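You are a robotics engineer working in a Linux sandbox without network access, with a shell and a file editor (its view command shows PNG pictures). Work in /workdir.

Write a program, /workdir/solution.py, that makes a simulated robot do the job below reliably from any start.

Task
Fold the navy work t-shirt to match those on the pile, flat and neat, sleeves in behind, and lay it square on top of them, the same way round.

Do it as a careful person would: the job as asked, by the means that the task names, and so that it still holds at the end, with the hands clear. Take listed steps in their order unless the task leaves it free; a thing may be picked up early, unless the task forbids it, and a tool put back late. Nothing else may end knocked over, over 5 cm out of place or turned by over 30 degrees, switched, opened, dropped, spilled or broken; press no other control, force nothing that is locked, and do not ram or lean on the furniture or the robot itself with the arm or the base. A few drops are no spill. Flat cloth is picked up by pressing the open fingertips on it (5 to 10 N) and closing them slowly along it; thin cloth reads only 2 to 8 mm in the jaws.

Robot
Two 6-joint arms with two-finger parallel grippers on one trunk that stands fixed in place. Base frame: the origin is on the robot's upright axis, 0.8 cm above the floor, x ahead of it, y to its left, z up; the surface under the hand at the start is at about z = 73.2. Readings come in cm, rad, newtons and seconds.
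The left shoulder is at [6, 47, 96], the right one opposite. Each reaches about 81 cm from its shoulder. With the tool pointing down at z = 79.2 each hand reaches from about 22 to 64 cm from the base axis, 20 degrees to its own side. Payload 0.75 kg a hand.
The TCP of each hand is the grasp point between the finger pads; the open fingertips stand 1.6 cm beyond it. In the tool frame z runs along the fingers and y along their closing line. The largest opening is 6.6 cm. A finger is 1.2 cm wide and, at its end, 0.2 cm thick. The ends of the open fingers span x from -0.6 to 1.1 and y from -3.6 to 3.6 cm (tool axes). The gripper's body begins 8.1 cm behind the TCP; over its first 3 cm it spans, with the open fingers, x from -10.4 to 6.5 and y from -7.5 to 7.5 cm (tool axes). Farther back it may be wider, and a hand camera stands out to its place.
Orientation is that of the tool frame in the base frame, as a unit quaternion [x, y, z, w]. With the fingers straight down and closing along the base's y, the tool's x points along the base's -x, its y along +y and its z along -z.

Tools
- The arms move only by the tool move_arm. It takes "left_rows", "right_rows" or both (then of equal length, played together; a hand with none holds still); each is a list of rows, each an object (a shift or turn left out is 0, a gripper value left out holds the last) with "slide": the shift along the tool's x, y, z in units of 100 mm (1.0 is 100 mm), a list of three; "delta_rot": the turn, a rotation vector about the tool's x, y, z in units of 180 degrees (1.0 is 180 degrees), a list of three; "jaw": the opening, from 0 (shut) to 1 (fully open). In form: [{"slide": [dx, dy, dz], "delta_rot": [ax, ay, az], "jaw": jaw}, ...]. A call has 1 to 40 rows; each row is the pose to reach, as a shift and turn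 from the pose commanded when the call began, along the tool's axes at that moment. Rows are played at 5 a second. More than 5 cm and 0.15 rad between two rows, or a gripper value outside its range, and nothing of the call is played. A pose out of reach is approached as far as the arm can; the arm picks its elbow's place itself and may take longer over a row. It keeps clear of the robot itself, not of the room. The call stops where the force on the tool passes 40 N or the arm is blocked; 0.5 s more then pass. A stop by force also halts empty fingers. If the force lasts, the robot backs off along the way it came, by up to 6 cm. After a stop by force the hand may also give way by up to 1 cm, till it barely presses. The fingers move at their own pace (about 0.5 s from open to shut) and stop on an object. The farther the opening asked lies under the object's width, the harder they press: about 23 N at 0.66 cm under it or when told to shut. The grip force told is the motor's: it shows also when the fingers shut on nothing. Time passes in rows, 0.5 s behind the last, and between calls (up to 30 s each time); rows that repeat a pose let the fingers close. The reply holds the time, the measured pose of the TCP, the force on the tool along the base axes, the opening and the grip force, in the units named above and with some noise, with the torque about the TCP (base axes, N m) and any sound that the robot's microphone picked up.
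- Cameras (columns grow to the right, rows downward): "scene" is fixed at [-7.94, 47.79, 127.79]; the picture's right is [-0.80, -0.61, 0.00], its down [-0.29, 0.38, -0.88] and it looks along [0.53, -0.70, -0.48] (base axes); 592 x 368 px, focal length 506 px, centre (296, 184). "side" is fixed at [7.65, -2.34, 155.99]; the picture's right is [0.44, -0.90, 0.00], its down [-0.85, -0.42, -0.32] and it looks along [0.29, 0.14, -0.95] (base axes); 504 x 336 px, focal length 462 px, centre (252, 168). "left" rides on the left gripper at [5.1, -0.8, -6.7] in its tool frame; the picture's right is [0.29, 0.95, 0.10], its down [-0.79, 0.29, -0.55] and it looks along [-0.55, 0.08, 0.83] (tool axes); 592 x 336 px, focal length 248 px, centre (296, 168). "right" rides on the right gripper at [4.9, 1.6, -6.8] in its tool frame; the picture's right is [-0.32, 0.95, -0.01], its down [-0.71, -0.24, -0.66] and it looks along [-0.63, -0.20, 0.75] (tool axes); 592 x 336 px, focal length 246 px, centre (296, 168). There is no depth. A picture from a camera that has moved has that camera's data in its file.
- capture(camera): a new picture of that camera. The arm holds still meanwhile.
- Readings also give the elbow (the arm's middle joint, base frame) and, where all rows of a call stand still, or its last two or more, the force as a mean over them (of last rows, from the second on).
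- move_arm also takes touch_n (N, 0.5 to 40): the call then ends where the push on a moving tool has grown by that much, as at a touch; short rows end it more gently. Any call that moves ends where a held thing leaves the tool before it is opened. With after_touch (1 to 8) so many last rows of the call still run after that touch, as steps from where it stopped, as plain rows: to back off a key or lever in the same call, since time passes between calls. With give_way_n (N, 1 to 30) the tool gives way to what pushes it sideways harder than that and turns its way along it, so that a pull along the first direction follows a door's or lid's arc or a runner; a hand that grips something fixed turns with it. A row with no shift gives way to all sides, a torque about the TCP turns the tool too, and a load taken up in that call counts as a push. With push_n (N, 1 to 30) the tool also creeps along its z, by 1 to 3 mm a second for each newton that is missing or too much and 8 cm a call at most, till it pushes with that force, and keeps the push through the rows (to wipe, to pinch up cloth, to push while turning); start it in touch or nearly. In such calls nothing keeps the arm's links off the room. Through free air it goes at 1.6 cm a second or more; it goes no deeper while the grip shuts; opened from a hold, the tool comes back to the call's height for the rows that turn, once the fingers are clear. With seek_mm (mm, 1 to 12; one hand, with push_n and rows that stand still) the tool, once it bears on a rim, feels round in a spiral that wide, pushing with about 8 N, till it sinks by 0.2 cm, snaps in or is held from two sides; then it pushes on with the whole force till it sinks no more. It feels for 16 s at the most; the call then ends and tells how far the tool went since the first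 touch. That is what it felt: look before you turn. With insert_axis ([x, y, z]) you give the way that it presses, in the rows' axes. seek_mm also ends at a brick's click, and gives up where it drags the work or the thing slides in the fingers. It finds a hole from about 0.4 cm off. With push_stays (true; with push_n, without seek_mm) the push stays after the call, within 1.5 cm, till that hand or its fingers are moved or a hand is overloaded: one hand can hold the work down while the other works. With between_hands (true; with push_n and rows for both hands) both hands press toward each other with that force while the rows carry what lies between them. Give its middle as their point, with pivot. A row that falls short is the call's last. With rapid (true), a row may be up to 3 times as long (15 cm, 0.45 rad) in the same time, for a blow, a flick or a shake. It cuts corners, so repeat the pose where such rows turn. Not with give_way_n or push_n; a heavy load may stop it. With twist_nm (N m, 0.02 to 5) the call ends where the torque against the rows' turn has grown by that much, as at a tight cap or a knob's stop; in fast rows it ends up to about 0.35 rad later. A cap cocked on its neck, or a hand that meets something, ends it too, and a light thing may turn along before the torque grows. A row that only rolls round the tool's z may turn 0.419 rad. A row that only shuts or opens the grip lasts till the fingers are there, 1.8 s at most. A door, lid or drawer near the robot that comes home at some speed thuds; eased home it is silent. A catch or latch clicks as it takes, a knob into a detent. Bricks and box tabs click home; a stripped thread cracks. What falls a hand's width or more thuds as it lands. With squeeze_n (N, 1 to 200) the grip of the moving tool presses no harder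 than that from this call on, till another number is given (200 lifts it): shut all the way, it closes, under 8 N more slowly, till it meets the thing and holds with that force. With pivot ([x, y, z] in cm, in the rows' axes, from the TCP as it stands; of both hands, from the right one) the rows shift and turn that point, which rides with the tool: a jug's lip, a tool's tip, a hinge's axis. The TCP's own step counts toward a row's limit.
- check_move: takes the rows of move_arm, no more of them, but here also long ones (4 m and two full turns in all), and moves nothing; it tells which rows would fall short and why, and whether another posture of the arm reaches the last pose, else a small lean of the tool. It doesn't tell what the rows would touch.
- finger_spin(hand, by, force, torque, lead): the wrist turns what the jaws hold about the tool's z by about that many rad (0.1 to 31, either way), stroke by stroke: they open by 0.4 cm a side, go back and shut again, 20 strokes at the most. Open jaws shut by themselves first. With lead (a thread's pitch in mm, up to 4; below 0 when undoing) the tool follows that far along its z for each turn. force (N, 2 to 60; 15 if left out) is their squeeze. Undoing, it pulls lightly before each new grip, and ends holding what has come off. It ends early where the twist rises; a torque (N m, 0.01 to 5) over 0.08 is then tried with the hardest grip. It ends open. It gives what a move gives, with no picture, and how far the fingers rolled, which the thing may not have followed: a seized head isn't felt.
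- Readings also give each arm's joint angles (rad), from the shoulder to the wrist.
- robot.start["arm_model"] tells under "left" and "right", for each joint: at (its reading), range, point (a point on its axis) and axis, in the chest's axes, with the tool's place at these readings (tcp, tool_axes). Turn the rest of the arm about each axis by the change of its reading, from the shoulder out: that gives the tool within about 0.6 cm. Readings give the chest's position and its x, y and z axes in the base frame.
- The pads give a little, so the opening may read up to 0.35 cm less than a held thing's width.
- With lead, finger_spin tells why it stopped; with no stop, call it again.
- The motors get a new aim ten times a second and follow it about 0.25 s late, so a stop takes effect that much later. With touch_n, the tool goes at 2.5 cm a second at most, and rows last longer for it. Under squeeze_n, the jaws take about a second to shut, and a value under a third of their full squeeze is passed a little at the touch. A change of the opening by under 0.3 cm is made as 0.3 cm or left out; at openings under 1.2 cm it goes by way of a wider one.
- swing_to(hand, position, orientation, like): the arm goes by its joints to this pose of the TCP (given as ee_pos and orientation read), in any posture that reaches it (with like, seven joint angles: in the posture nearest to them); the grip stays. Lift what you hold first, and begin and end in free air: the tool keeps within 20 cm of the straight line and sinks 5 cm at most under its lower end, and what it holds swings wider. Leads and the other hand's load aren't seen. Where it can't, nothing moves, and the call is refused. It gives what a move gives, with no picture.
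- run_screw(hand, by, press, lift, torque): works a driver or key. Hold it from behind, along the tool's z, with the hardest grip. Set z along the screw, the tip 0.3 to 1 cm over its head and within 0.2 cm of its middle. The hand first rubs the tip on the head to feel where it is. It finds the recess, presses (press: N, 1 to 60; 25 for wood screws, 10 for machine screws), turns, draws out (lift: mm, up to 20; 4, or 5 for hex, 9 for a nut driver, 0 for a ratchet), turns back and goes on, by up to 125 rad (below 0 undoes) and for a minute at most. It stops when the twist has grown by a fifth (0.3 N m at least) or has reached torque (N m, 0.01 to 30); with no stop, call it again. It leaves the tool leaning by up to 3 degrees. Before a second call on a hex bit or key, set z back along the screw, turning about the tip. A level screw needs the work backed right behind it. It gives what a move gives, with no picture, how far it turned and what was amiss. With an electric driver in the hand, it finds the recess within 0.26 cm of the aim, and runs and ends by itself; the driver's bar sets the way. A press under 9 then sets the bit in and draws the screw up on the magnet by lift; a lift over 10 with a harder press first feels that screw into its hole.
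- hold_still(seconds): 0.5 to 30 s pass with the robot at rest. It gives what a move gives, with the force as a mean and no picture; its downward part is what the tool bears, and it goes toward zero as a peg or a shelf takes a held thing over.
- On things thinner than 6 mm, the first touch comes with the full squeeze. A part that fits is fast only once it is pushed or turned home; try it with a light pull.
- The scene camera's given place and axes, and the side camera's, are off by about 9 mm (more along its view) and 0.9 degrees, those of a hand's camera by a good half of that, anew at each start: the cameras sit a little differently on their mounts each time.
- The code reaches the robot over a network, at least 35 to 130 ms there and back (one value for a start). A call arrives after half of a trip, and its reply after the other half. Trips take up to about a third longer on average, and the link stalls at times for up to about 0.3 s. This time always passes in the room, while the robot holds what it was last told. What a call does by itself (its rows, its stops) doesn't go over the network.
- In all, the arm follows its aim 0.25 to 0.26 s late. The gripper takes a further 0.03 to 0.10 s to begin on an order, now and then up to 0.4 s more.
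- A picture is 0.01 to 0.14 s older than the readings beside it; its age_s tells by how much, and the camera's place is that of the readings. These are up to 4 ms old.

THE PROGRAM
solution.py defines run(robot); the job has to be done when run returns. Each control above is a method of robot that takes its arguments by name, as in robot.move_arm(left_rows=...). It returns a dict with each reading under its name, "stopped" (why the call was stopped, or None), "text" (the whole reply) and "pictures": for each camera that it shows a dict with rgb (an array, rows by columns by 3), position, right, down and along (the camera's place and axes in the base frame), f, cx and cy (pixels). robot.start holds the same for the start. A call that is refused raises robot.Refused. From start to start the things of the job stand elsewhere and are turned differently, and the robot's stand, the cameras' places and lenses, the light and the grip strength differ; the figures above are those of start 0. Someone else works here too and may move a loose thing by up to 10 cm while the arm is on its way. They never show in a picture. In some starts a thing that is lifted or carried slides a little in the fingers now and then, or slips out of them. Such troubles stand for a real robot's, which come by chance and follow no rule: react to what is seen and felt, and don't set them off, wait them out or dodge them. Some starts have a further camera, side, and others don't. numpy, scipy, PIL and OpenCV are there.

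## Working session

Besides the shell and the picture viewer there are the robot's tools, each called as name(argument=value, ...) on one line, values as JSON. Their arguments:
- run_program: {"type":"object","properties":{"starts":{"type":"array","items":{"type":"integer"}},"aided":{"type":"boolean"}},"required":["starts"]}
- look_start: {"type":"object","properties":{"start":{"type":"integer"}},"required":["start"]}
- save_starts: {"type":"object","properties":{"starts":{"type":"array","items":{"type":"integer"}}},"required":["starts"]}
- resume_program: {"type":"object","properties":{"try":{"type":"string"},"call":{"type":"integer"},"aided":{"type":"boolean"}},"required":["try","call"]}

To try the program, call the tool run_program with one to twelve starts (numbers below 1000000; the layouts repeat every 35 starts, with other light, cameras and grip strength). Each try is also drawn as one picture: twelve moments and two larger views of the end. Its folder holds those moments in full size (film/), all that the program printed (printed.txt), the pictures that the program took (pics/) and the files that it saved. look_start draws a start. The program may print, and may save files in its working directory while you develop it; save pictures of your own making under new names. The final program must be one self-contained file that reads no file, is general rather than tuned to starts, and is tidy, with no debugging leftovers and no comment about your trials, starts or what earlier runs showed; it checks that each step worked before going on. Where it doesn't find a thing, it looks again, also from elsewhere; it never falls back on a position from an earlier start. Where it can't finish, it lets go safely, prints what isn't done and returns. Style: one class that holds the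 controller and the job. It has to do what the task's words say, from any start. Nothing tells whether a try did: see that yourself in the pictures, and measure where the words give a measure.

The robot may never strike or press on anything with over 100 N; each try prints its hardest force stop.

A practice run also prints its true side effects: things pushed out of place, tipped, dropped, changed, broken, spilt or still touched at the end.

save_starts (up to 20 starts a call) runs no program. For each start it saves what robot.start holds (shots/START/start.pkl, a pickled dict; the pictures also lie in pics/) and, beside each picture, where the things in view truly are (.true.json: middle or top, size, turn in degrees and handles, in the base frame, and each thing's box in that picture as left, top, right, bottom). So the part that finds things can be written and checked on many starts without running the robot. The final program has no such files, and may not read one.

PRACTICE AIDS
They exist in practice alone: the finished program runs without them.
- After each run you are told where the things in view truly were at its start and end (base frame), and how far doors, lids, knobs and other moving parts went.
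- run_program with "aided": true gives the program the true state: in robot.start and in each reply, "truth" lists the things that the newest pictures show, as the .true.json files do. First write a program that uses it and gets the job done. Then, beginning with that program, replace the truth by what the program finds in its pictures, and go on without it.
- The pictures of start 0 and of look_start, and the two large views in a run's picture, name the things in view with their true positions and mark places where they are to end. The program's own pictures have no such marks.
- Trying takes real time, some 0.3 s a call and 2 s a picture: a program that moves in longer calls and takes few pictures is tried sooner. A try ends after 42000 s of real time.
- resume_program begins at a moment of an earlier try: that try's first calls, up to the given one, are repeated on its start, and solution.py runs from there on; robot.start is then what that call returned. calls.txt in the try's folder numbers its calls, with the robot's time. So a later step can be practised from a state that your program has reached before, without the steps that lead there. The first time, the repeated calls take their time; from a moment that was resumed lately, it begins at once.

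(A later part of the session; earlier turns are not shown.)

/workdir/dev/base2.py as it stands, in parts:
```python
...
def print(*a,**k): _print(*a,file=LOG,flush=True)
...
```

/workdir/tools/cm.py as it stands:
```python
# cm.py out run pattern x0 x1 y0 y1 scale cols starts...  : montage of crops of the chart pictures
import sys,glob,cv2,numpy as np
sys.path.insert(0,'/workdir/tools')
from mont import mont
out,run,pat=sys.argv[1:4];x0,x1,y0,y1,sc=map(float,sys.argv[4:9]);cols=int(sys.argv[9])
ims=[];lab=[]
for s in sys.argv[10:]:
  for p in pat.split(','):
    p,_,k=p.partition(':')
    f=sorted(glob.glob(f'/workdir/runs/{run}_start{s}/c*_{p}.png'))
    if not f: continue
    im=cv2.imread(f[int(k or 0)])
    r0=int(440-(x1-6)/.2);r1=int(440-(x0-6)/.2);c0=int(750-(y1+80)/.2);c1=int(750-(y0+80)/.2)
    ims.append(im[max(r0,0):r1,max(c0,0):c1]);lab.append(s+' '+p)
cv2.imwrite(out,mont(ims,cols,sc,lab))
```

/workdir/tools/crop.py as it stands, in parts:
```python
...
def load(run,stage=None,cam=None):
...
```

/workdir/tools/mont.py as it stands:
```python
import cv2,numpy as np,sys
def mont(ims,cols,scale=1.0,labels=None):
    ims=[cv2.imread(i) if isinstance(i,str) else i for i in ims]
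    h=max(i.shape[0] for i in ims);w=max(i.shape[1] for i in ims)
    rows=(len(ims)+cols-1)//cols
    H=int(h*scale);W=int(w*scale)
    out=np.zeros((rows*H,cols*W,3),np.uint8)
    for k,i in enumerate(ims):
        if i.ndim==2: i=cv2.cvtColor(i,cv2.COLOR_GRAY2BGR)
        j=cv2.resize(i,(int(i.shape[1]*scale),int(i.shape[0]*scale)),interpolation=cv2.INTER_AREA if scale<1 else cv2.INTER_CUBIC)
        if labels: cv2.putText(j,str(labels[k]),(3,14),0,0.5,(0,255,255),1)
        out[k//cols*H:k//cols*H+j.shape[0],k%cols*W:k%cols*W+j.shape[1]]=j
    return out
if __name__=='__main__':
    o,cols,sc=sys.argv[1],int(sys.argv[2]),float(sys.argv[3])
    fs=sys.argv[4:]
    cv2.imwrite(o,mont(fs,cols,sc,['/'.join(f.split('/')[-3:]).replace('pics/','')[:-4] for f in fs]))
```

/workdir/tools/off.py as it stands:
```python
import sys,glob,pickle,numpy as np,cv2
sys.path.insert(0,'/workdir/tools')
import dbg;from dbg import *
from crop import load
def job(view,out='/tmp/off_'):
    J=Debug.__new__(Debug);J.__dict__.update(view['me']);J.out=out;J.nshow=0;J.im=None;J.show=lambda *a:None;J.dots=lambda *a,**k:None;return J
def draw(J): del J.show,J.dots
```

View /workdir/view/a.png

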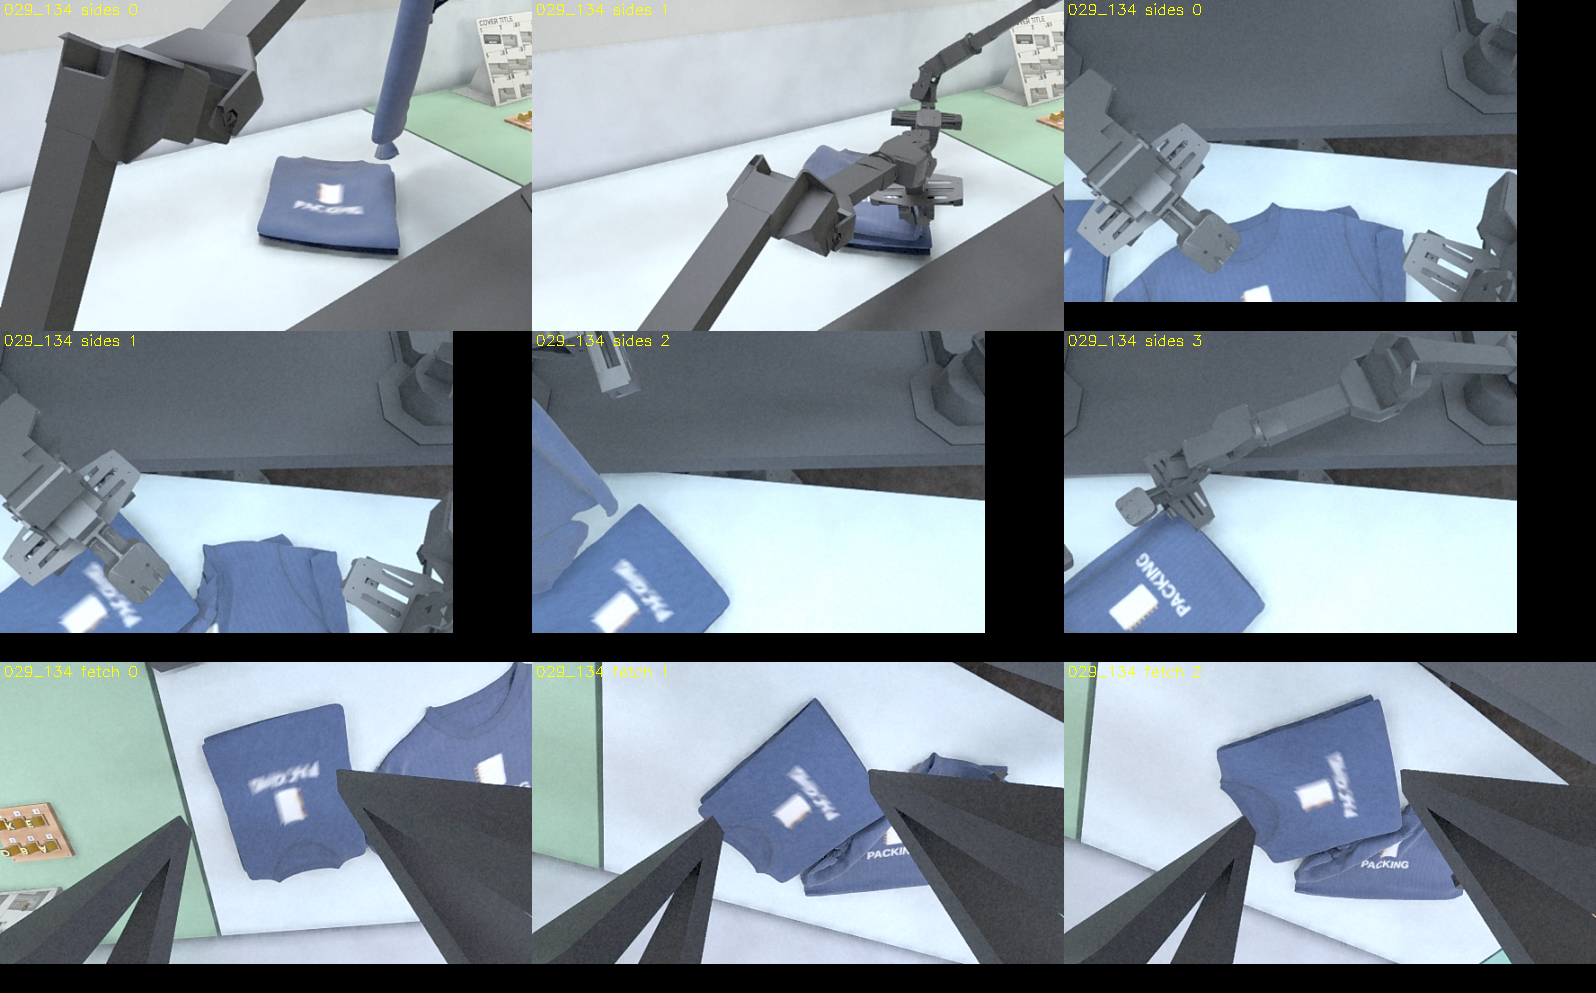

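save_starts(starts=[49,59,84,94,119,129,54,89,159,194,200,201,202,203,204,205,206,207,208,209])

```text
shots/49: start.pkl, pics/000_scene.true.json, pics/000_right.true.json, pics/000_left.true.json, pics/000_side.true.json
shots/59: start.pkl, pics/000_scene.true.json, pics/000_right.true.json, pics/000_left.true.json, pics/000_side.true.json
shots/84: start.pkl, pics/000_scene.true.json, pics/000_right.true.json, pics/000_left.true.json, pics/000_side.true.json
shots/94: start.pkl, pics/000_scene.true.json, pics/000_right.true.json, pics/000_left.true.json, pics/000_side.true.json
shots/119: start.pkl, pics/000_scene.true.json, pics/000_right.true.json, pics/000_left.true.json, pics/000_side.true.json
shots/129: start.pkl, pics/000_scene.true.json, pics/000_right.true.json, pics/000_left.true.json, pics/000_side.true.json
shots/54: start.pkl, pics/000_scene.true.json, pics/000_right.true.json, pics/000_left.true.json, pics/000_side.true.json
shots/89: start.pkl, pics/000_scene.true.json, pics/000_right.true.json, pics/000_left.true.json, pics/000_side.true.json
shots/159: start.pkl, pics/000_scene.true.json, pics/000_right.true.json, pics/000_left.true.json, pics/000_side.true.json
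shots/194: start.pkl, pics/000_scene.true.json, pics/000_right.true.json, pics/000_left.true.json, pics/000_side.true.json
shots/200: start.pkl, pics/000_scene.true.json, pics/000_right.true.json, pics/000_left.true.json, pics/000_side.true.json
shots/201: start.pkl, pics/000_scene.true.json, pics/000_right.true.json, pics/000_left.true.json, pics/000_side.true.json
shots/202: start.pkl, pics/000_scene.true.json, pics/000_right.true.json, pics/000_left.true.json, pics/000_side.true.json
shots/203: start.pkl, pics/000_scene.true.json, pics/000_right.true.json, pics/000_left.true.json, pics/000_side.true.json
shots/204: start.pkl, pics/000_scene.true.json, pics/000_right.true.json, pics/000_left.true.json, pics/000_side.true.json
shots/205: start.pkl, pics/000_scene.true.json, pics/000_right.true.json, pics/000_left.true.json, pics/000_side.true.json
shots/206: start.pkl, pics/000_scene.true.json, pics/000_right.true.json, pics/000_left.true.json, pics/000_side.true.json
shots/207: start.pkl, pics/000_scene.true.json, pics/000_right.true.json, pics/000_left.true.json, pics/000_side.true.json
shots/208: start.pkl, pics/000_scene.true.json, pics/000_right.true.json, pics/000_left.true.json, pics/000_side.true.json
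shots/209: start.pkl, pics/000_scene.true.json, pics/000_right.true.json, pics/000_left.true.json, pics/000_side.true.json
```

```bash
cd /workdir && cat > tools/st.py <<'E'
# st.py [starts]: pile and shirt poses of saved starts
import sys,glob,json,os,numpy as np
def get(s):
    T=[t for f in glob.glob(f'/workdir/shots/{s}/pics/*.true.json') for t in (lambda j: j if isinstance(j,list) else j['things'])(json.load(open(f)))]
    p=max([t for t in T if t['name'][:4]=='fold'],key=lambda t:t['centre'][2],default=None);n=next((t for t in T if t['name'][:4]=='navy'),None)
    return p,n,T
if __name__=='__main__':
  for s in sys.argv[1:] or sorted(os.listdir('/workdir/shots'),key=int):
    p,n,T=get(s)
    print(s,int(s)%35,p and (p['centre'][:2],p['yaw']+90),n and [c[:2] for c in n['own_corners'][:2]])
E
python3 tools/st.py 14 49 84 119 24 59 94 129 19 54 89 159 194 $(seq 200 209) 25 26 27 28 | tr -d ',[]()'; ls shots | wc -l
```

```text
14 14 11.1 -58.8 -41.0 19.4 -17.1 46.0 -4.0
49 14 11.1 -58.8 -41.0 19.4 -17.1 46.0 -4.0
84 14 None 25.8 1.6 35.4 29.7
119 14 11.1 -58.8 -41.0 19.4 -17.1 46.0 -4.0
24 24 1.0 -66.7 -53.0 19.7 -25.6 45.1 -10.4
59 24 1.0 -66.6 -53.0 19.7 -25.6 45.1 -10.4
94 24 None 32.1 -4.3 39.3 24.5
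129 24 48.6 -47.2 -8.0 32.1 -4.3 39.3 24.5
19 19 None 35.4 -5.4 41.1 23.7
54 19 69.3 -16.8 31.0 33.6 -0.6 17.0 24.0
89 19 69.3 -16.8 31.0 33.6 -0.6 17.0 24.0
159 19 43.7 -46.5 -14.0 29.9 -9.8 35.6 19.3
194 19 49.2 -42.1 -14.0 35.4 -5.4 41.1 23.7
200 25 48.1 -34.4 9.0 30.7 -6.5 25.1 22.6
201 26 41.8 -41.3 1.0 27.3 -13.3 21.4 15.8
202 27 None 34.8 -10.5 33.6 19.2
203 28 43.0 -41.8 20.0 23.7 -16.6 21.9 13.0
204 29 None 30.6 -10.2 25.5 19.1
205 30 46.8 -39.6 -12.0 33.7 -12.7 30.8 16.9
206 31 48.7 -38.0 -2.0 30.4 -9.2 23.1 19.5
207 32 56.4 -49.3 15.0 26.6 -19.3 25.7 10.3
208 33 None 24.2 4.7 25.4 34.3
209 34 54.8 -33.8 1.0 28.3 7.0 30.5 36.6
25 25 48.1 -34.4 9.0 30.7 -6.5 25.1 22.6
26 26 41.8 -41.3 1.0 27.3 -13.3 21.4 15.8
27 27 None 34.8 -10.5 33.6 19.2
28 28 52.9 -52.0 20.0 33.5 -26.8 31.8 2.8
58
```

save_starts(starts=[210,211,212,213,214,215,216,217,218,219,220,221,222,223,224,225,226,227,228,229])

```text
shots/210: start.pkl, pics/000_scene.true.json, pics/000_right.true.json, pics/000_left.true.json, pics/000_side.true.json
shots/211: start.pkl, pics/000_scene.true.json, pics/000_right.true.json, pics/000_left.true.json, pics/000_side.true.json
shots/212: start.pkl, pics/000_scene.true.json, pics/000_right.true.json, pics/000_left.true.json, pics/000_side.true.json
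shots/213: start.pkl, pics/000_scene.true.json, pics/000_right.true.json, pics/000_left.true.json, pics/000_side.true.json
shots/214: start.pkl, pics/000_scene.true.json, pics/000_right.true.json, pics/000_left.true.json, pics/000_side.true.json
shots/215: start.pkl, pics/000_scene.true.json, pics/000_right.true.json, pics/000_left.true.json, pics/000_side.true.json
shots/216: start.pkl, pics/000_scene.true.json, pics/000_right.true.json, pics/000_left.true.json, pics/000_side.true.json
shots/217: start.pkl, pics/000_scene.true.json, pics/000_right.true.json, pics/000_left.true.json, pics/000_side.true.json
shots/218: start.pkl, pics/000_scene.true.json, pics/000_right.true.json, pics/000_left.true.json, pics/000_side.true.json
shots/219: start.pkl, pics/000_scene.true.json, pics/000_right.true.json, pics/000_left.true.json, pics/000_side.true.json
shots/220: start.pkl, pics/000_scene.true.json, pics/000_right.true.json, pics/000_left.true.json, pics/000_side.true.json
shots/221: start.pkl, pics/000_scene.true.json, pics/000_right.true.json, pics/000_left.true.json, pics/000_side.true.json
shots/222: start.pkl, pics/000_scene.true.json, pics/000_right.true.json, pics/000_left.true.json, pics/000_side.true.json
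shots/223: start.pkl, pics/000_scene.true.json, pics/000_right.true.json, pics/000_left.true.json, pics/000_side.true.json
shots/224: start.pkl, pics/000_scene.true.json, pics/000_right.true.json, pics/000_left.true.json, pics/000_side.true.json
shots/225: start.pkl, pics/000_scene.true.json, pics/000_right.true.json, pics/000_left.true.json, pics/000_side.true.json
shots/226: start.pkl, pics/000_scene.true.json, pics/000_right.true.json, pics/000_left.true.json, pics/000_side.true.json
shots/227: start.pkl, pics/000_scene.true.json, pics/000_right.true.json, pics/000_left.true.json, pics/000_side.true.json
shots/228: start.pkl, pics/000_scene.true.json, pics/000_right.true.json, pics/000_left.true.json, pics/000_side.true.json
shots/229: start.pkl, pics/000_scene.true.json, pics/000_right.true.json, pics/000_left.true.json, pics/000_side.true.json
```

save_starts(starts=[230,231,232,233,234,235,236,237,238,239,240,241,242,243,244,245,246,247,248,249])

```text
shots/230: start.pkl, pics/000_scene.true.json, pics/000_right.true.json, pics/000_left.true.json, pics/000_side.true.json
shots/231: start.pkl, pics/000_scene.true.json, pics/000_right.true.json, pics/000_left.true.json, pics/000_side.true.json
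shots/232: start.pkl, pics/000_scene.true.json, pics/000_right.true.json, pics/000_left.true.json, pics/000_side.true.json
shots/233: start.pkl, pics/000_scene.true.json, pics/000_right.true.json, pics/000_left.true.json, pics/000_side.true.json
shots/234: start.pkl, pics/000_scene.true.json, pics/000_right.true.json, pics/000_left.true.json, pics/000_side.true.json
shots/235: start.pkl, pics/000_scene.true.json, pics/000_right.true.json, pics/000_left.true.json, pics/000_side.true.json
shots/236: start.pkl, pics/000_scene.true.json, pics/000_right.true.json, pics/000_left.true.json, pics/000_side.true.json
shots/237: start.pkl, pics/000_scene.true.json, pics/000_right.true.json, pics/000_left.true.json, pics/000_side.true.json
shots/238: start.pkl, pics/000_scene.true.json, pics/000_right.true.json, pics/000_left.true.json, pics/000_side.true.json
shots/239: start.pkl, pics/000_scene.true.json, pics/000_right.true.json, pics/000_left.true.json, pics/000_side.true.json
shots/240: start.pkl, pics/000_scene.true.json, pics/000_right.true.json, pics/000_left.true.json, pics/000_side.true.json
shots/241: start.pkl, pics/000_scene.true.json, pics/000_right.true.json, pics/000_left.true.json, pics/000_side.true.json
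shots/242: start.pkl, pics/000_scene.true.json, pics/000_right.true.json, pics/000_left.true.json, pics/000_side.true.json
shots/243: start.pkl, pics/000_scene.true.json, pics/000_right.true.json, pics/000_left.true.json, pics/000_side.true.json
shots/244: start.pkl, pics/000_scene.true.json, pics/000_right.true.json, pics/000_left.true.json, pics/000_side.true.json
shots/245: start.pkl, pics/000_scene.true.json, pics/000_right.true.json, pics/000_left.true.json, pics/000_side.true.json
shots/246: start.pkl, pics/000_scene.true.json, pics/000_right.true.json, pics/000_left.true.json, pics/000_side.true.json
shots/247: start.pkl, pics/000_scene.true.json, pics/000_right.true.json, pics/000_left.true.json, pics/000_side.true.json
shots/248: start.pkl, pics/000_scene.true.json, pics/000_right.true.json, pics/000_left.true.json, pics/000_side.true.json
shots/249: start.pkl, pics/000_scene.true.json, pics/000_right.true.json, pics/000_left.true.json, pics/000_side.true.json
```

save_starts(starts=[250,251,252,253,254,255,256,257,258,259,260,261,262,263,264,265,266,267,268,269])

```text
shots/250: start.pkl, pics/000_scene.true.json, pics/000_right.true.json, pics/000_left.true.json, pics/000_side.true.json
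shots/251: start.pkl, pics/000_scene.true.json, pics/000_right.true.json, pics/000_left.true.json, pics/000_side.true.json
shots/252: start.pkl, pics/000_scene.true.json, pics/000_right.true.json, pics/000_left.true.json, pics/000_side.true.json
shots/253: start.pkl, pics/000_scene.true.json, pics/000_right.true.json, pics/000_left.true.json, pics/000_side.true.json
shots/254: start.pkl, pics/000_scene.true.json, pics/000_right.true.json, pics/000_left.true.json, pics/000_side.true.json
shots/255: start.pkl, pics/000_scene.true.json, pics/000_right.true.json, pics/000_left.true.json, pics/000_side.true.json
shots/256: start.pkl, pics/000_scene.true.json, pics/000_right.true.json, pics/000_left.true.json, pics/000_side.true.json
shots/257: start.pkl, pics/000_scene.true.json, pics/000_right.true.json, pics/000_left.true.json, pics/000_side.true.json
shots/258: start.pkl, pics/000_scene.true.json, pics/000_right.true.json, pics/000_left.true.json, pics/000_side.true.json
shots/259: start.pkl, pics/000_scene.true.json, pics/000_right.true.json, pics/000_left.true.json, pics/000_side.true.json
shots/260: start.pkl, pics/000_scene.true.json, pics/000_right.true.json, pics/000_left.true.json, pics/000_side.true.json
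shots/261: start.pkl, pics/000_scene.true.json, pics/000_right.true.json, pics/000_left.true.json, pics/000_side.true.json
shots/262: start.pkl, pics/000_scene.true.json, pics/000_right.true.json, pics/000_left.true.json, pics/000_side.true.json
shots/263: start.pkl, pics/000_scene.true.json, pics/000_right.true.json, pics/000_left.true.json, pics/000_side.true.json
shots/264: start.pkl, pics/000_scene.true.json, pics/000_right.true.json, pics/000_left.true.json, pics/000_side.true.json
shots/265: start.pkl, pics/000_scene.true.json, pics/000_right.true.json, pics/000_left.true.json, pics/000_side.true.json
shots/266: start.pkl, pics/000_scene.true.json, pics/000_right.true.json, pics/000_left.true.json, pics/000_side.true.json
shots/267: start.pkl, pics/000_scene.true.json, pics/000_right.true.json, pics/000_left.true.json, pics/000_side.true.json
shots/268: start.pkl, pics/000_scene.true.json, pics/000_right.true.json, pics/000_left.true.json, pics/000_side.true.json
shots/269: start.pkl, pics/000_scene.true.json, pics/000_right.true.json, pics/000_left.true.json, pics/000_side.true.json
```

save_starts(starts=[270,271,272,273,274,275,276,277,278,279,280,281,282,283,284,285,286,287,288,289])

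```text
shots/270: start.pkl, pics/000_scene.true.json, pics/000_right.true.json, pics/000_left.true.json, pics/000_side.true.json
shots/271: start.pkl, pics/000_scene.true.json, pics/000_right.true.json, pics/000_left.true.json, pics/000_side.true.json
shots/272: start.pkl, pics/000_scene.true.json, pics/000_right.true.json, pics/000_left.true.json, pics/000_side.true.json
shots/273: start.pkl, pics/000_scene.true.json, pics/000_right.true.json, pics/000_left.true.json, pics/000_side.true.json
shots/274: start.pkl, pics/000_scene.true.json, pics/000_right.true.json, pics/000_left.true.json, pics/000_side.true.json
shots/275: start.pkl, pics/000_scene.true.json, pics/000_right.true.json, pics/000_left.true.json, pics/000_side.true.json
shots/276: start.pkl, pics/000_scene.true.json, pics/000_right.true.json, pics/000_left.true.json, pics/000_side.true.json
shots/277: start.pkl, pics/000_scene.true.json, pics/000_right.true.json, pics/000_left.true.json, pics/000_side.true.json
shots/278: start.pkl, pics/000_scene.true.json, pics/000_right.true.json, pics/000_left.true.json, pics/000_side.true.json
shots/279: start.pkl, pics/000_scene.true.json, pics/000_right.true.json, pics/000_left.true.json, pics/000_side.true.json
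shots/280: start.pkl, pics/000_scene.true.json, pics/000_right.true.json, pics/000_left.true.json, pics/000_side.true.json
shots/281: start.pkl, pics/000_scene.true.json, pics/000_right.true.json, pics/000_left.true.json, pics/000_side.true.json
shots/282: start.pkl, pics/000_scene.true.json, pics/000_right.true.json, pics/000_left.true.json, pics/000_side.true.json
shots/283: start.pkl, pics/000_scene.true.json, pics/000_right.true.json, pics/000_left.true.json, pics/000_side.true.json
shots/284: start.pkl, pics/000_scene.true.json, pics/000_right.true.json, pics/000_left.true.json, pics/000_side.true.json
shots/285: start.pkl, pics/000_scene.true.json, pics/000_right.true.json, pics/000_left.true.json, pics/000_side.true.json
shots/286: start.pkl, pics/000_scene.true.json, pics/000_right.true.json, pics/000_left.true.json, pics/000_side.true.json
shots/287: start.pkl, pics/000_scene.true.json, pics/000_right.true.json, pics/000_left.true.json, pics/000_side.true.json
shots/288: start.pkl, pics/000_scene.true.json, pics/000_right.true.json, pics/000_left.true.json, pics/000_side.true.json
shots/289: start.pkl, pics/000_scene.true.json, pics/000_right.true.json, pics/000_left.true.json, pics/000_side.true.json
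```

save_starts(starts=[290,291,292,293,294,295,296,297,298,299,300,301,302,303,304,305,306,307,308,309])

```text
shots/290: start.pkl, pics/000_scene.true.json, pics/000_right.true.json, pics/000_left.true.json, pics/000_side.true.json
shots/291: start.pkl, pics/000_scene.true.json, pics/000_right.true.json, pics/000_left.true.json, pics/000_side.true.json
shots/292: start.pkl, pics/000_scene.true.json, pics/000_right.true.json, pics/000_left.true.json, pics/000_side.true.json
shots/293: start.pkl, pics/000_scene.true.json, pics/000_right.true.json, pics/000_left.true.json, pics/000_side.true.json
shots/294: start.pkl, pics/000_scene.true.json, pics/000_right.true.json, pics/000_left.true.json, pics/000_side.true.json
shots/295: start.pkl, pics/000_scene.true.json, pics/000_right.true.json, pics/000_left.true.json, pics/000_side.true.json
shots/296: start.pkl, pics/000_scene.true.json, pics/000_right.true.json, pics/000_left.true.json, pics/000_side.true.json
shots/297: start.pkl, pics/000_scene.true.json, pics/000_right.true.json, pics/000_left.true.json, pics/000_side.true.json
shots/298: start.pkl, pics/000_scene.true.json, pics/000_right.true.json, pics/000_left.true.json, pics/000_side.true.json
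shots/299: start.pkl, pics/000_scene.true.json, pics/000_right.true.json, pics/000_left.true.json, pics/000_side.true.json
shots/300: start.pkl, pics/000_scene.true.json, pics/000_right.true.json, pics/000_left.true.json, pics/000_side.true.json
shots/301: start.pkl, pics/000_scene.true.json, pics/000_right.true.json, pics/000_left.true.json, pics/000_side.true.json
shots/302: start.pkl, pics/000_scene.true.json, pics/000_right.true.json, pics/000_left.true.json, pics/000_side.true.json
shots/303: start.pkl, pics/000_scene.true.json, pics/000_right.true.json, pics/000_left.true.json, pics/000_side.true.json
shots/304: start.pkl, pics/000_scene.true.json, pics/000_right.true.json, pics/000_left.true.json, pics/000_side.true.json
shots/305: start.pkl, pics/000_scene.true.json, pics/000_right.true.json, pics/000_left.true.json, pics/000_side.true.json
shots/306: start.pkl, pics/000_scene.true.json, pics/000_right.true.json, pics/000_left.true.json, pics/000_side.true.json
shots/307: start.pkl, pics/000_scene.true.json, pics/000_right.true.json, pics/000_left.true.json, pics/000_side.true.json
shots/308: start.pkl, pics/000_scene.true.json, pics/000_right.true.json, pics/000_left.true.json, pics/000_side.true.json
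shots/309: start.pkl, pics/000_scene.true.json, pics/000_right.true.json, pics/000_left.true.json, pics/000_side.true.json
```

save_starts(starts=[310,311,312,313,314,315,316,317,318,319,320,321,322,323,324,325,326,327,328,329])

```text
shots/310: start.pkl, pics/000_scene.true.json, pics/000_right.true.json, pics/000_left.true.json, pics/000_side.true.json
shots/311: start.pkl, pics/000_scene.true.json, pics/000_right.true.json, pics/000_left.true.json, pics/000_side.true.json
shots/312: start.pkl, pics/000_scene.true.json, pics/000_right.true.json, pics/000_left.true.json, pics/000_side.true.json
shots/313: start.pkl, pics/000_scene.true.json, pics/000_right.true.json, pics/000_left.true.json, pics/000_side.true.json
shots/314: start.pkl, pics/000_scene.true.json, pics/000_right.true.json, pics/000_left.true.json, pics/000_side.true.json
shots/315: start.pkl, pics/000_scene.true.json, pics/000_right.true.json, pics/000_left.true.json, pics/000_side.true.json
shots/316: start.pkl, pics/000_scene.true.json, pics/000_right.true.json, pics/000_left.true.json, pics/000_side.true.json
shots/317: start.pkl, pics/000_scene.true.json, pics/000_right.true.json, pics/000_left.true.json, pics/000_side.true.json
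shots/318: start.pkl, pics/000_scene.true.json, pics/000_right.true.json, pics/000_left.true.json, pics/000_side.true.json
shots/319: start.pkl, pics/000_scene.true.json, pics/000_right.true.json, pics/000_left.true.json, pics/000_side.true.json
shots/320: start.pkl, pics/000_scene.true.json, pics/000_right.true.json, pics/000_left.true.json, pics/000_side.true.json
shots/321: start.pkl, pics/000_scene.true.json, pics/000_right.true.json, pics/000_left.true.json, pics/000_side.true.json
shots/322: start.pkl, pics/000_scene.true.json, pics/000_right.true.json, pics/000_left.true.json, pics/000_side.true.json
shots/323: start.pkl, pics/000_scene.true.json, pics/000_right.true.json, pics/000_left.true.json, pics/000_side.true.json
shots/324: start.pkl, pics/000_scene.true.json, pics/000_right.true.json, pics/000_left.true.json, pics/000_side.true.json
shots/325: start.pkl, pics/000_scene.true.json, pics/000_right.true.json, pics/000_left.true.json, pics/000_side.true.json
shots/326: start.pkl, pics/000_scene.true.json, pics/000_right.true.json, pics/000_left.true.json, pics/000_side.true.json
shots/327: start.pkl, pics/000_scene.true.json, pics/000_right.true.json, pics/000_left.true.json, pics/000_side.true.json
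shots/328: start.pkl, pics/000_scene.true.json, pics/000_right.true.json, pics/000_left.true.json, pics/000_side.true.json
shots/329: start.pkl, pics/000_scene.true.json, pics/000_right.true.json, pics/000_left.true.json, pics/000_side.true.json
```

save_starts(starts=[330,331,332,333,334,335,336,337,338,339,340,341,342,343,344,345,346,347,348,349])

```text
shots/330: start.pkl, pics/000_scene.true.json, pics/000_right.true.json, pics/000_left.true.json, pics/000_side.true.json
shots/331: start.pkl, pics/000_scene.true.json, pics/000_right.true.json, pics/000_left.true.json, pics/000_side.true.json
shots/332: start.pkl, pics/000_scene.true.json, pics/000_right.true.json, pics/000_left.true.json, pics/000_side.true.json
shots/333: start.pkl, pics/000_scene.true.json, pics/000_right.true.json, pics/000_left.true.json, pics/000_side.true.json
shots/334: start.pkl, pics/000_scene.true.json, pics/000_right.true.json, pics/000_left.true.json, pics/000_side.true.json
shots/335: start.pkl, pics/000_scene.true.json, pics/000_right.true.json, pics/000_left.true.json, pics/000_side.true.json
shots/336: start.pkl, pics/000_scene.true.json, pics/000_right.true.json, pics/000_left.true.json, pics/000_side.true.json
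shots/337: start.pkl, pics/000_scene.true.json, pics/000_right.true.json, pics/000_left.true.json, pics/000_side.true.json
shots/338: start.pkl, pics/000_scene.true.json, pics/000_right.true.json, pics/000_left.true.json, pics/000_side.true.json
shots/339: start.pkl, pics/000_scene.true.json, pics/000_right.true.json, pics/000_left.true.json, pics/000_side.true.json
shots/340: start.pkl, pics/000_scene.true.json, pics/000_right.true.json, pics/000_left.true.json, pics/000_side.true.json
shots/341: start.pkl, pics/000_scene.true.json, pics/000_right.true.json, pics/000_left.true.json, pics/000_side.true.json
shots/342: start.pkl, pics/000_scene.true.json, pics/000_right.true.json, pics/000_left.true.json, pics/000_side.true.json
shots/343: start.pkl, pics/000_scene.true.json, pics/000_right.true.json, pics/000_left.true.json, pics/000_side.true.json
shots/344: start.pkl, pics/000_scene.true.json, pics/000_right.true.json, pics/000_left.true.json, pics/000_side.true.json
shots/345: start.pkl, pics/000_scene.true.json, pics/000_right.true.json, pics/000_left.true.json, pics/000_side.true.json
shots/346: start.pkl, pics/000_scene.true.json, pics/000_right.true.json, pics/000_left.true.json, pics/000_side.true.json
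shots/347: start.pkl, pics/000_scene.true.json, pics/000_right.true.json, pics/000_left.true.json, pics/000_side.true.json
shots/348: start.pkl, pics/000_scene.true.json, pics/000_right.true.json, pics/000_left.true.json, pics/000_side.true.json
shots/349: start.pkl, pics/000_scene.true.json, pics/000_right.true.json, pics/000_left.true.json, pics/000_side.true.json
```

```bash
cd /workdir && cat > /tmp/st2.py <<'E'
import sys,os,collections;sys.path.insert(0,'tools')
from st import *
G=collections.defaultdict(list)
for s in sorted(os.listdir('shots'),key=int):
    p,n,T=get(s)
    if not n: print('no shirt',s);continue
    G[(int(s)%35,*np.rint(np.array(n['own_corners'])[:2,:2].ravel()).astype(int))].append((int(s),p))
print(len(G),sum(map(len,G.values())))
last=-1
for k in sorted(G):
    p=next((p for s,p in G[k] if p),None)
    if k[0]!=last: print('\n',k[0],end=': ');last=k[0]
    print(f"#{G[k][0][0]}x{len(G[k])} R{k[1]},{k[2]} L{k[3]},{k[4]} P"+('%.0f,%.0f,%.0f'%(*p['centre'][:2],p['yaw']+90) if p else '?'),end=' | ')
E
python3 /tmp/st2.py
```

```text
46 198

 0: #0x7 R24,-7 L22,22 P48,-40,0 | 
 1: #1x6 R31,-7 L35,23 P61,-38,8 | 
 2: #2x5 R18,-7 L20,23 P45,-46,1 | 
 3: #3x5 R23,-9 L20,21 P49,-37,6 | 
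 4: #4x5 R30,-10 L36,19 P50,-48,8 | 
 5: #215x3 R23,-10 L27,20 P47,-46,-7 | #5x2 R32,1 L36,30 P? | 
 6: #6x5 R30,-11 L33,18 P49,-41,13 | 
 7: #7x5 R20,-15 L22,15 P44,-50,4 | 
 8: #8x5 R26,-18 L32,11 P51,-47,9 | 
 9: #9x5 R34,-6 L22,22 P52,-33,8 | 
 10: #220x4 R21,-8 L29,20 P43,-44,-4 | #10x1 R31,-8 L39,20 P53,-44,-4 | 
 11: #11x2 R25,-12 L21,18 P46,-42,-2 | #256x3 R40,-8 L36,22 P62,-38,-2 | 
 12: #292x1 R32,-17 L24,11 P47,-46,25 | #12x4 R37,-12 L28,17 P51,-41,25 | 
 13: #13x5 R36,-5 L35,24 P59,-35,-5 | 
 14: #14x6 R19,-17 L46,-4 P11,-59,-41 | #84x2 R26,2 L35,30 P50,-34,4 | 
 15: #15x5 R31,-13 L29,17 P52,-41,-3 | 
 16: #16x5 R31,-10 L25,19 P41,-35,5 | 
 17: #17x5 R35,6 L32,36 P54,-31,3 | 
 18: #18x5 R27,-8 L27,22 P48,-46,1 | 
 19: #159x1 R30,-10 L36,19 P44,-46,-14 | #54x5 R34,-1 L17,24 P69,-17,31 | #19x3 R35,-5 L41,24 P49,-42,-14 | 
 20: #20x2 R35,-11 L33,19 P55,-37,-15 | #230x3 R35,-10 L33,19 P56,-37,-15 | 
 21: #21x5 R24,-24 L21,6 P50,-53,-6 | 
 22: #22x5 R33,-2 L24,26 P47,-31,-4 | 
 23: #23x5 R30,-20 L31,10 P47,-46,-18 | 
 24: #24x3 R20,-26 L45,-10 P1,-67,-53 | #94x5 R32,-4 L39,24 P49,-47,-8 | 
 25: #25x6 R31,-6 L25,23 P48,-34,9 | 
 26: #26x6 R27,-13 L21,16 P42,-41,1 | 
 27: #27x6 R35,-10 L34,19 P? | 
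 28: #203x3 R24,-17 L22,13 P43,-42,20 | #28x3 R34,-27 L32,3 P53,-52,20 | 
 29: #29x6 R31,-10 L26,19 P47,-39,7 | 
 30: #30x6 R34,-13 L31,17 P47,-40,-12 | 
 31: #276x1 R26,-4 L18,25 P44,-33,-2 | #31x5 R30,-9 L23,20 P49,-38,-2 | 
 32: #32x6 R27,-19 L26,10 P56,-49,15 | 
 33: #33x6 R24,5 L25,34 P49,-33,11 | 
 34: #34x6 R28,7 L30,37 P55,-34,1 | 
```

```bash
cd /workdir && grep -B7 -A5 'PINCH spread' runs/028_start107/log.txt | cut -c1-180; grep -A3 -m1 'PINCH' runs/023_start5/log.txt | cut -c1-180; grep -h 'PINCH spread' runs/02[2-9]*/log.txt | tr -d "a-zA-Z':{}()," | awk '{if(NF==3)print $2"\n"$3; else if(NF==5) print $2"/"int($3)"\n"$4"/"int($5)}' | sort | cut -d/ -f1 | uniq -c | awk '{printf "%s:%s ",$2,$1}'; python3 tools/cm.py view/a.png 029 spread:0,spread:1 8 70 -30 45 1.6 3 107 147; sed -n '/=== spread/,/PINCH/p' runs/029_start107/log.txt | cut -c1-200
```

```text
moved left 0 depth 0.3
moved right 0 depth 0.0
[ 56 t=47.4 #49] | l [20.7 21.9 1.9] e=[-0.3 0.4 -0.4] ln=23 F=[-2 3 0] w=4.0 | r [20. -7.1 1.8] e=[-0.4 -0.6 -0.5] ln=27 F=[-3 -3 2] w=4.0
[ 78 t=48.8 #50] | l [20.9 21.6 0.2] e=[-0.4 0.4 -0.3] ln=23 F=[-2 1 2] w=4.0 | r [20.1 -6.4 0.5] e=[-0.4 -0.3 0.1] ln=27 F=[-2 -6 12] w=3.94
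[ 92 t=49.6 #51] | l [20.9 21.6 0.1] e=[-0.4 0.4 -0.2] ln=23 F=[-3 2 4] w=4.0
[ 105 t=50.5 #52] | l [20.9 21.6 0.1] e=[-0.4 0.4 -0. ] ln=23 F=[-1 4 8] w=3.98
[ 230 t=56.7 #53] | l [20.9 21.7 2.2] e=[-0.4 0.5 -0.9] ln=23 F=[ 0 0 -2] w=0.23 | r [20.1 -6.6 1.9] e=[-0.4 -0.5 -1.5] ln=27 F=[ 3 2 -2] w=0.4
PINCH spread 0 {'left': (0.23, 28.2), 'right': (0.4, 8.5)}
[ 328 t=61.9 #54] stopped in row 23 (right hand): the held thing left the tool; the commanded pose is now the measured one | l [30. 29.7 66.1] e=[ 3.1 -0.5 -5.9] ln=70 F=[ 0 2 -4] 
TROUBLE a move ended early (stopped in row 23 (right hand): the held thing left the tool; the commanded pose is now the measured one)
[ 355 t=63.3 #58] | l [30.3 29.5 65.9] e=[ 0.3 -0.1 -0.3] ln=56 F=[ 2 -1 4] w=0.22 | r [ 26. -13.8 66.1] e=[ 0. -0. 0.] ln=62 F=[ 0 -1 -2] w=0.09
[ 448 t=67.6 #59] | l [45. 29.4 2.9] e=[ 0. -0.3 -0.1] ln=0 F=[-2 1 2] w=0.22
[ 629 t=74.0 #60] | l [44.7 29.6 9.8] e=[-0.3 -0.1 -1.2] ln=0 F=[ 0 0 -3] w=3.01
PINCH spread 0 {'left': 0.23, 'right': 0.27}
[ 244 t=53.5 #45] stopped in row 22 (right hand): the held thing left the tool; the commanded pose is now the measured one | l [21.2 19.9 70.7] e=[ 2.2 -0.1 -1.3] ln=66 F=[ 0 2 -6]
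TROUBLE a move ended early (stopped in row 22 (right hand): the held thing left the tool; the commanded pose is now the measured one)
0.14:2 0.15:7 0.16:6 0.17:28 0.18:19 0.19:7 0.2:23 0.21:13 0.22:20 0.23:15 0.24:12 0.25:9 0.26:6 0.27:3 0.29:2 0.3:3 0.4:1 === spread t=41.6 real=46 #44
[ 48 t=44.2 #45] | l [27.1 24.8 31.3] e=[ 0.1 -0. -0.7] ln=15 F=[ 2 -1 2] w=6.61/0 | r [ 26.8 -12.3 31.2] e=[-0.2 -0. -0.8] ln=10 F=[-3 -4 -2] w=6.61/0
corners {'left': array([20.54, 22.06]), 'right': array([18.4 , -6.59])}
truth centre=[32.5,6.1,76.7] corners=[[42.6,-7.7,76.1],[41.3,30.5,75.1],[19.6,22.9,75.4],[25.3,-14.1,75.8]] top_z=81.7 own_corners=[[17.5,-6.7,75.1],[19.6,22.9,75.4],[42.6,28.2,75.4],[32.2,-12.9,77.4]
[ 51 t=47.2 #48] | r [24.3 -5.6 10.3] e=[ 0.1 -0.1 -0.3] ln=0 F=[1 0 1] w=0.0/21
[ 63 t=48.7 #49] | r [20.7 -5.7 1.5] e=[-0.4 -0.4 -0.7] ln=23 F=[-2 -2 1] w=0.0/22
[ 83 t=50.0 #50] | r [21. -5.4 0.4] e=[-0.5 -0.4 -0. ] ln=23 F=[-2 -4 9] w=0.0/21
[ 134 t=52.6 #51] | r [25.7 -6. 8.1] e=[-0.5 -0.7 -1.9] ln=0 F=[ 0 0 -2] w=0.0/21
=== spread t=52.6 real=134 #51
[ 135 t=55.2 #52] | l [27.1 24.8 31.3] e=[ 0.1 -0. -0.7] ln=15 F=[ 2 -2 1] w=6.61/0 | r [ 26.8 -11.9 30.5] e=[-0.2 0.3 -1.5] ln=10 F=[ 0 0 -2] w=6.59/0
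corners {'left': array([20.55, 22.89]), 'right': array([ 26.68, -14.67])}
truth centre=[32.7,6.0,76.7] corners=[[48.8,1.6,75.1],[41.3,30.5,75.1],[19.6,22.9,75.4],[28.2,-16.0,76.9]] top_z=81.7 own_corners=[[22.1,-7.5,75.7],[19.6,22.9,75.4],[42.6,28.2,75.4],[32.6,-13.4,77.3]]
[ 138 t=58.0 #55] | l [24.5 23.4 10.4] e=[-0.1 0.3 -0.1] ln=0 F=[1 0 0] w=4.0/0 | r [ 26.9 -14.4 10.7] e=[-0.3 -0.2 -0.3] ln=0 F=[0 1 2] w=3.98/0
moved left 0 depth 0.2
moved right 0 depth 0.2
[ 149 t=59.7 #58] | l [20.8 23.3 2. ] e=[-0.4 0.7 -0.3] ln=25 F=[-3 2 1] w=4.0/0 | r [ 27. -14.4 1.8] e=[-0.2 -0.2 -0.2] ln=0 F=[0 1 1] w=3.98/0
[ 181 t=60.9 #59] | l [21.2 22.7 0.3] e=[-0.3 0.6 -0.2] ln=25 F=[-2 1 1] w=4.0/0 | r [ 27. -14.5 0. ] e=[-0.4 -0.5 -0.1] ln=0 F=[-3 -4 11] w=3.92/0
[ 200 t=61.8 #60] | l [21.2 22.7 0.1] e=[-0.3 0.6 -0.1] ln=25 F=[-2 2 4] w=4.0/0
[ 217 t=62.6 #61] | l [21.2 22.6 -0. ] e=[-0.3 0.5 0. ] ln=25 F=[-1 4 11] w=3.96/0
[ 248 t=63.8 #62] | l [21.3 22.4 -0. ] e=[-0.2 0.3 0. ] ln=25 F=[-1 1 9] w=0.25/28 | r [ 26.9 -13.9 0. ] e=[-0.4 0.1 -0.2] ln=0 F=[-2 1 6] w=0.14/28
[ 283 t=65.2 #63] | l [21.1 22.7 2.2] e=[-0.4 0.6 -0.8] ln=25 F=[ 1 1 -3] w=0.23/28 | r [ 26.7 -14.6 1.9] e=[-0.7 -0.6 -1.3] ln=0 F=[ 1 2 -2] w=0.14/28
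PINCH spread 0 {'left': (0.23, 27.9), 'right': (0.14, 27.5)}
```

View /workdir/view/a.png

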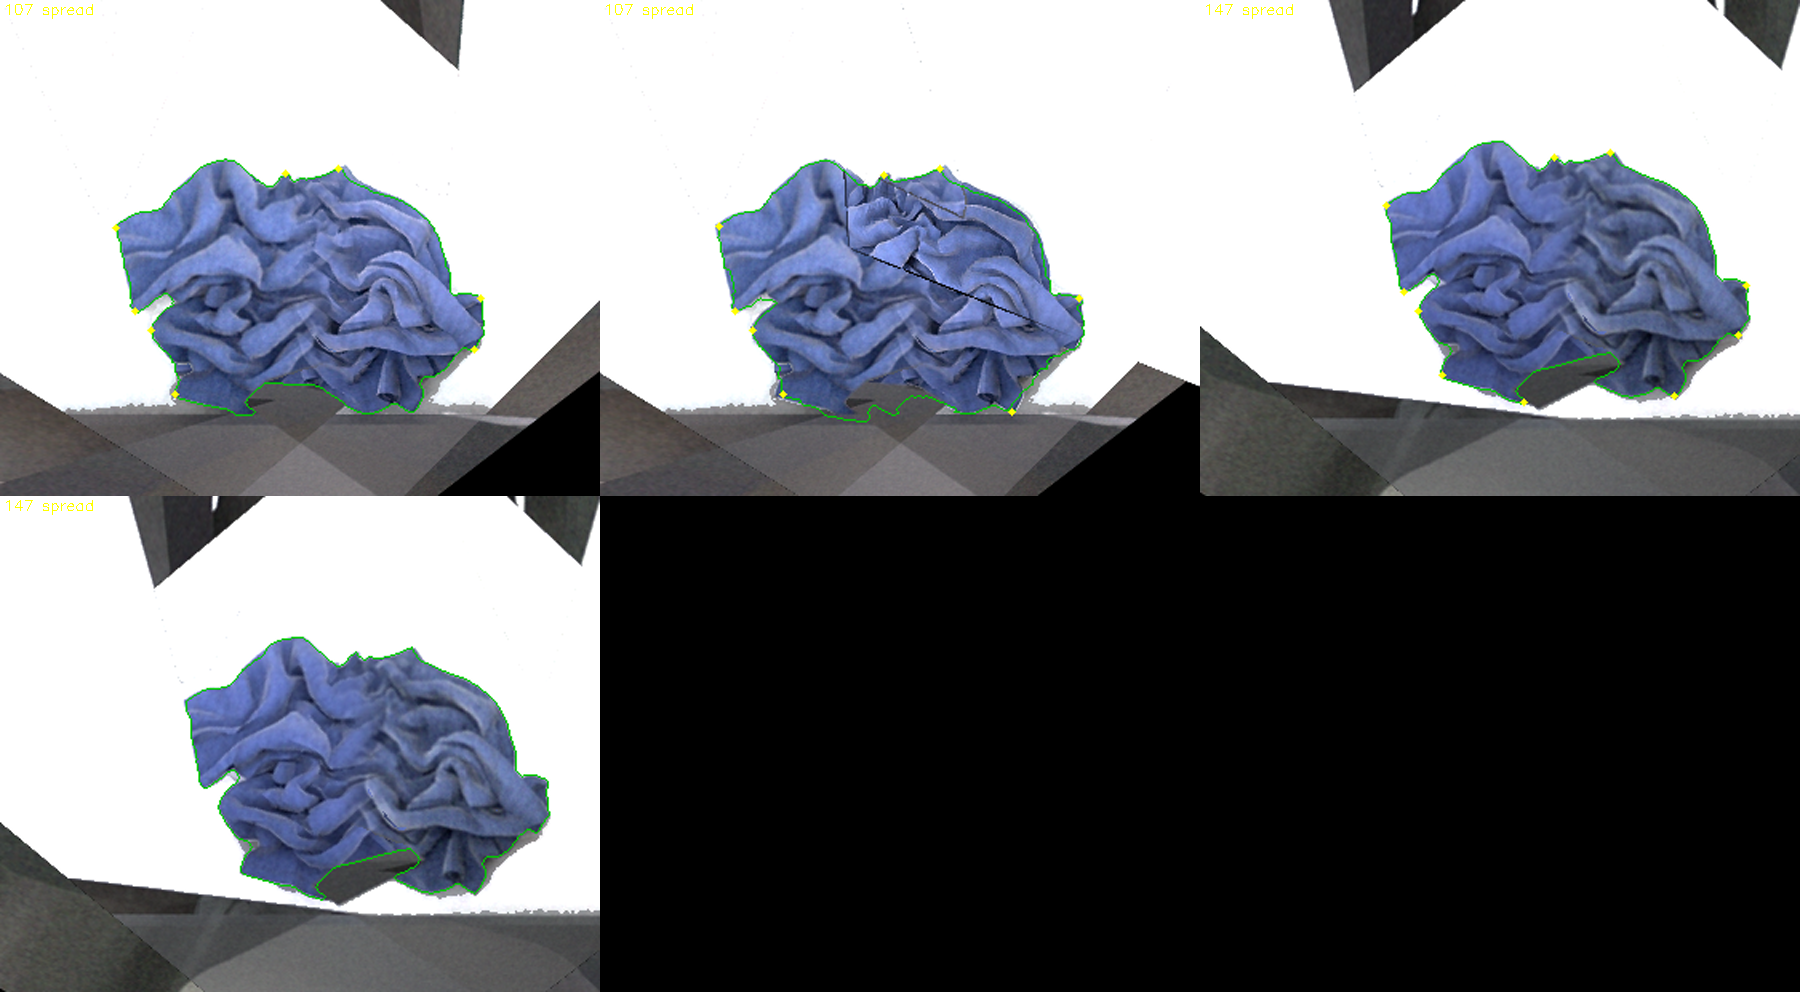

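```bash
cd /workdir && python3 tools/edges.py 029 return | cut -c1-110; ls runs/029_start118 | grep -v '^c[0-9]'; python3 tools/pk.py 5 $(for s in 118 120 122 123 125 134 138 141 147 162; do echo 029_$s:return:right; done); tail -3 runs/029_start118/log.txt | cut -c1-100
```

```text
      left(col mid fold)  right(col mid fold) bottom(l r) tips(l r) print x y a | believed pile - true
 118  14.4  14.5  13.6 -15.6 -15.8 -15.8 -18.2 -17.6  17.5  17.1   0.3  -0.8   0.3  -6.5   2.8 -22.3 
 120  15.1   nan  13.1 -14.9 -14.5 -14.6 -17.8 -17.9  16.4  16.9  -0.5   0.1  -2.0   0.3  -3.4  -1.0 
 122  13.4  14.2  13.0 -16.4 -15.6 -15.8 -19.3 -18.9  16.2  15.7  -0.9  -1.6  -4.2  -9.0   8.3 -52.2 span:22.5
 123   nan  13.7  13.9 -15.1 -14.5 -14.3 -17.0 -17.0  16.9  18.0  -0.0  -0.6   0.1   0.1  -4.0  -3.2 
calls.txt
film
film.png
log.txt
pics
printed.txt
solution.py
v
[ 2139 t=219.7 #141] | l [31.6 30.1 29.4] e=[-0.4 0.1 -0.6] ln=0 F=[-2 1 -2] w=6.61/0 | r [ 43.9 -38
[ 2140 t=221.2 #142] | l [31.6 30.1 29.4] e=[-0.4 0.1 -0.6] ln=0 F=[-2 1 -2] w=6.61/0 | r [ 32. -29.
truth centre=[57.0,-34.9,78.2] corners=[[75.6,-22.9,78.9],[42.2,-19.6,79.2],[40.3,-45.8,81.0],[71.1,Traceback (most recent call last):
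  File "/workdir/tools/edges.py", line 18, in <module>
    e=np.r_[edges(J,V,c,yaw,p['centre'][2]+(0.3 if st=='fetch' else 2.2)-J.table),local(J.pile[0],c,yaw),J.pile[1]-yaw];rows.append(e)
            ~~~~~^^^^^^^^^^^^^^^^^^^^^^^^^^^^^^^^^^^^^^^^^^^^^^^^^^^^^^^^^^^^^^^^
  File "/workdir/tools/edges.py", line 7, in edges
    cloth,bare,marks=J.chart(V,h);line=J.outline(cloth);line=line[sample(cv2.dilate(np.uint8(bare),disk(1.0)),line)>0];p=local(line,c,yaw)
                                       ~~~~~~~~~^^^^^^^
  File "/workdir/tools/dbg.py", line 465, in outline
    raise Setback('the cloth is not in sight')
dbg.Setback: the cloth is not in sight
```

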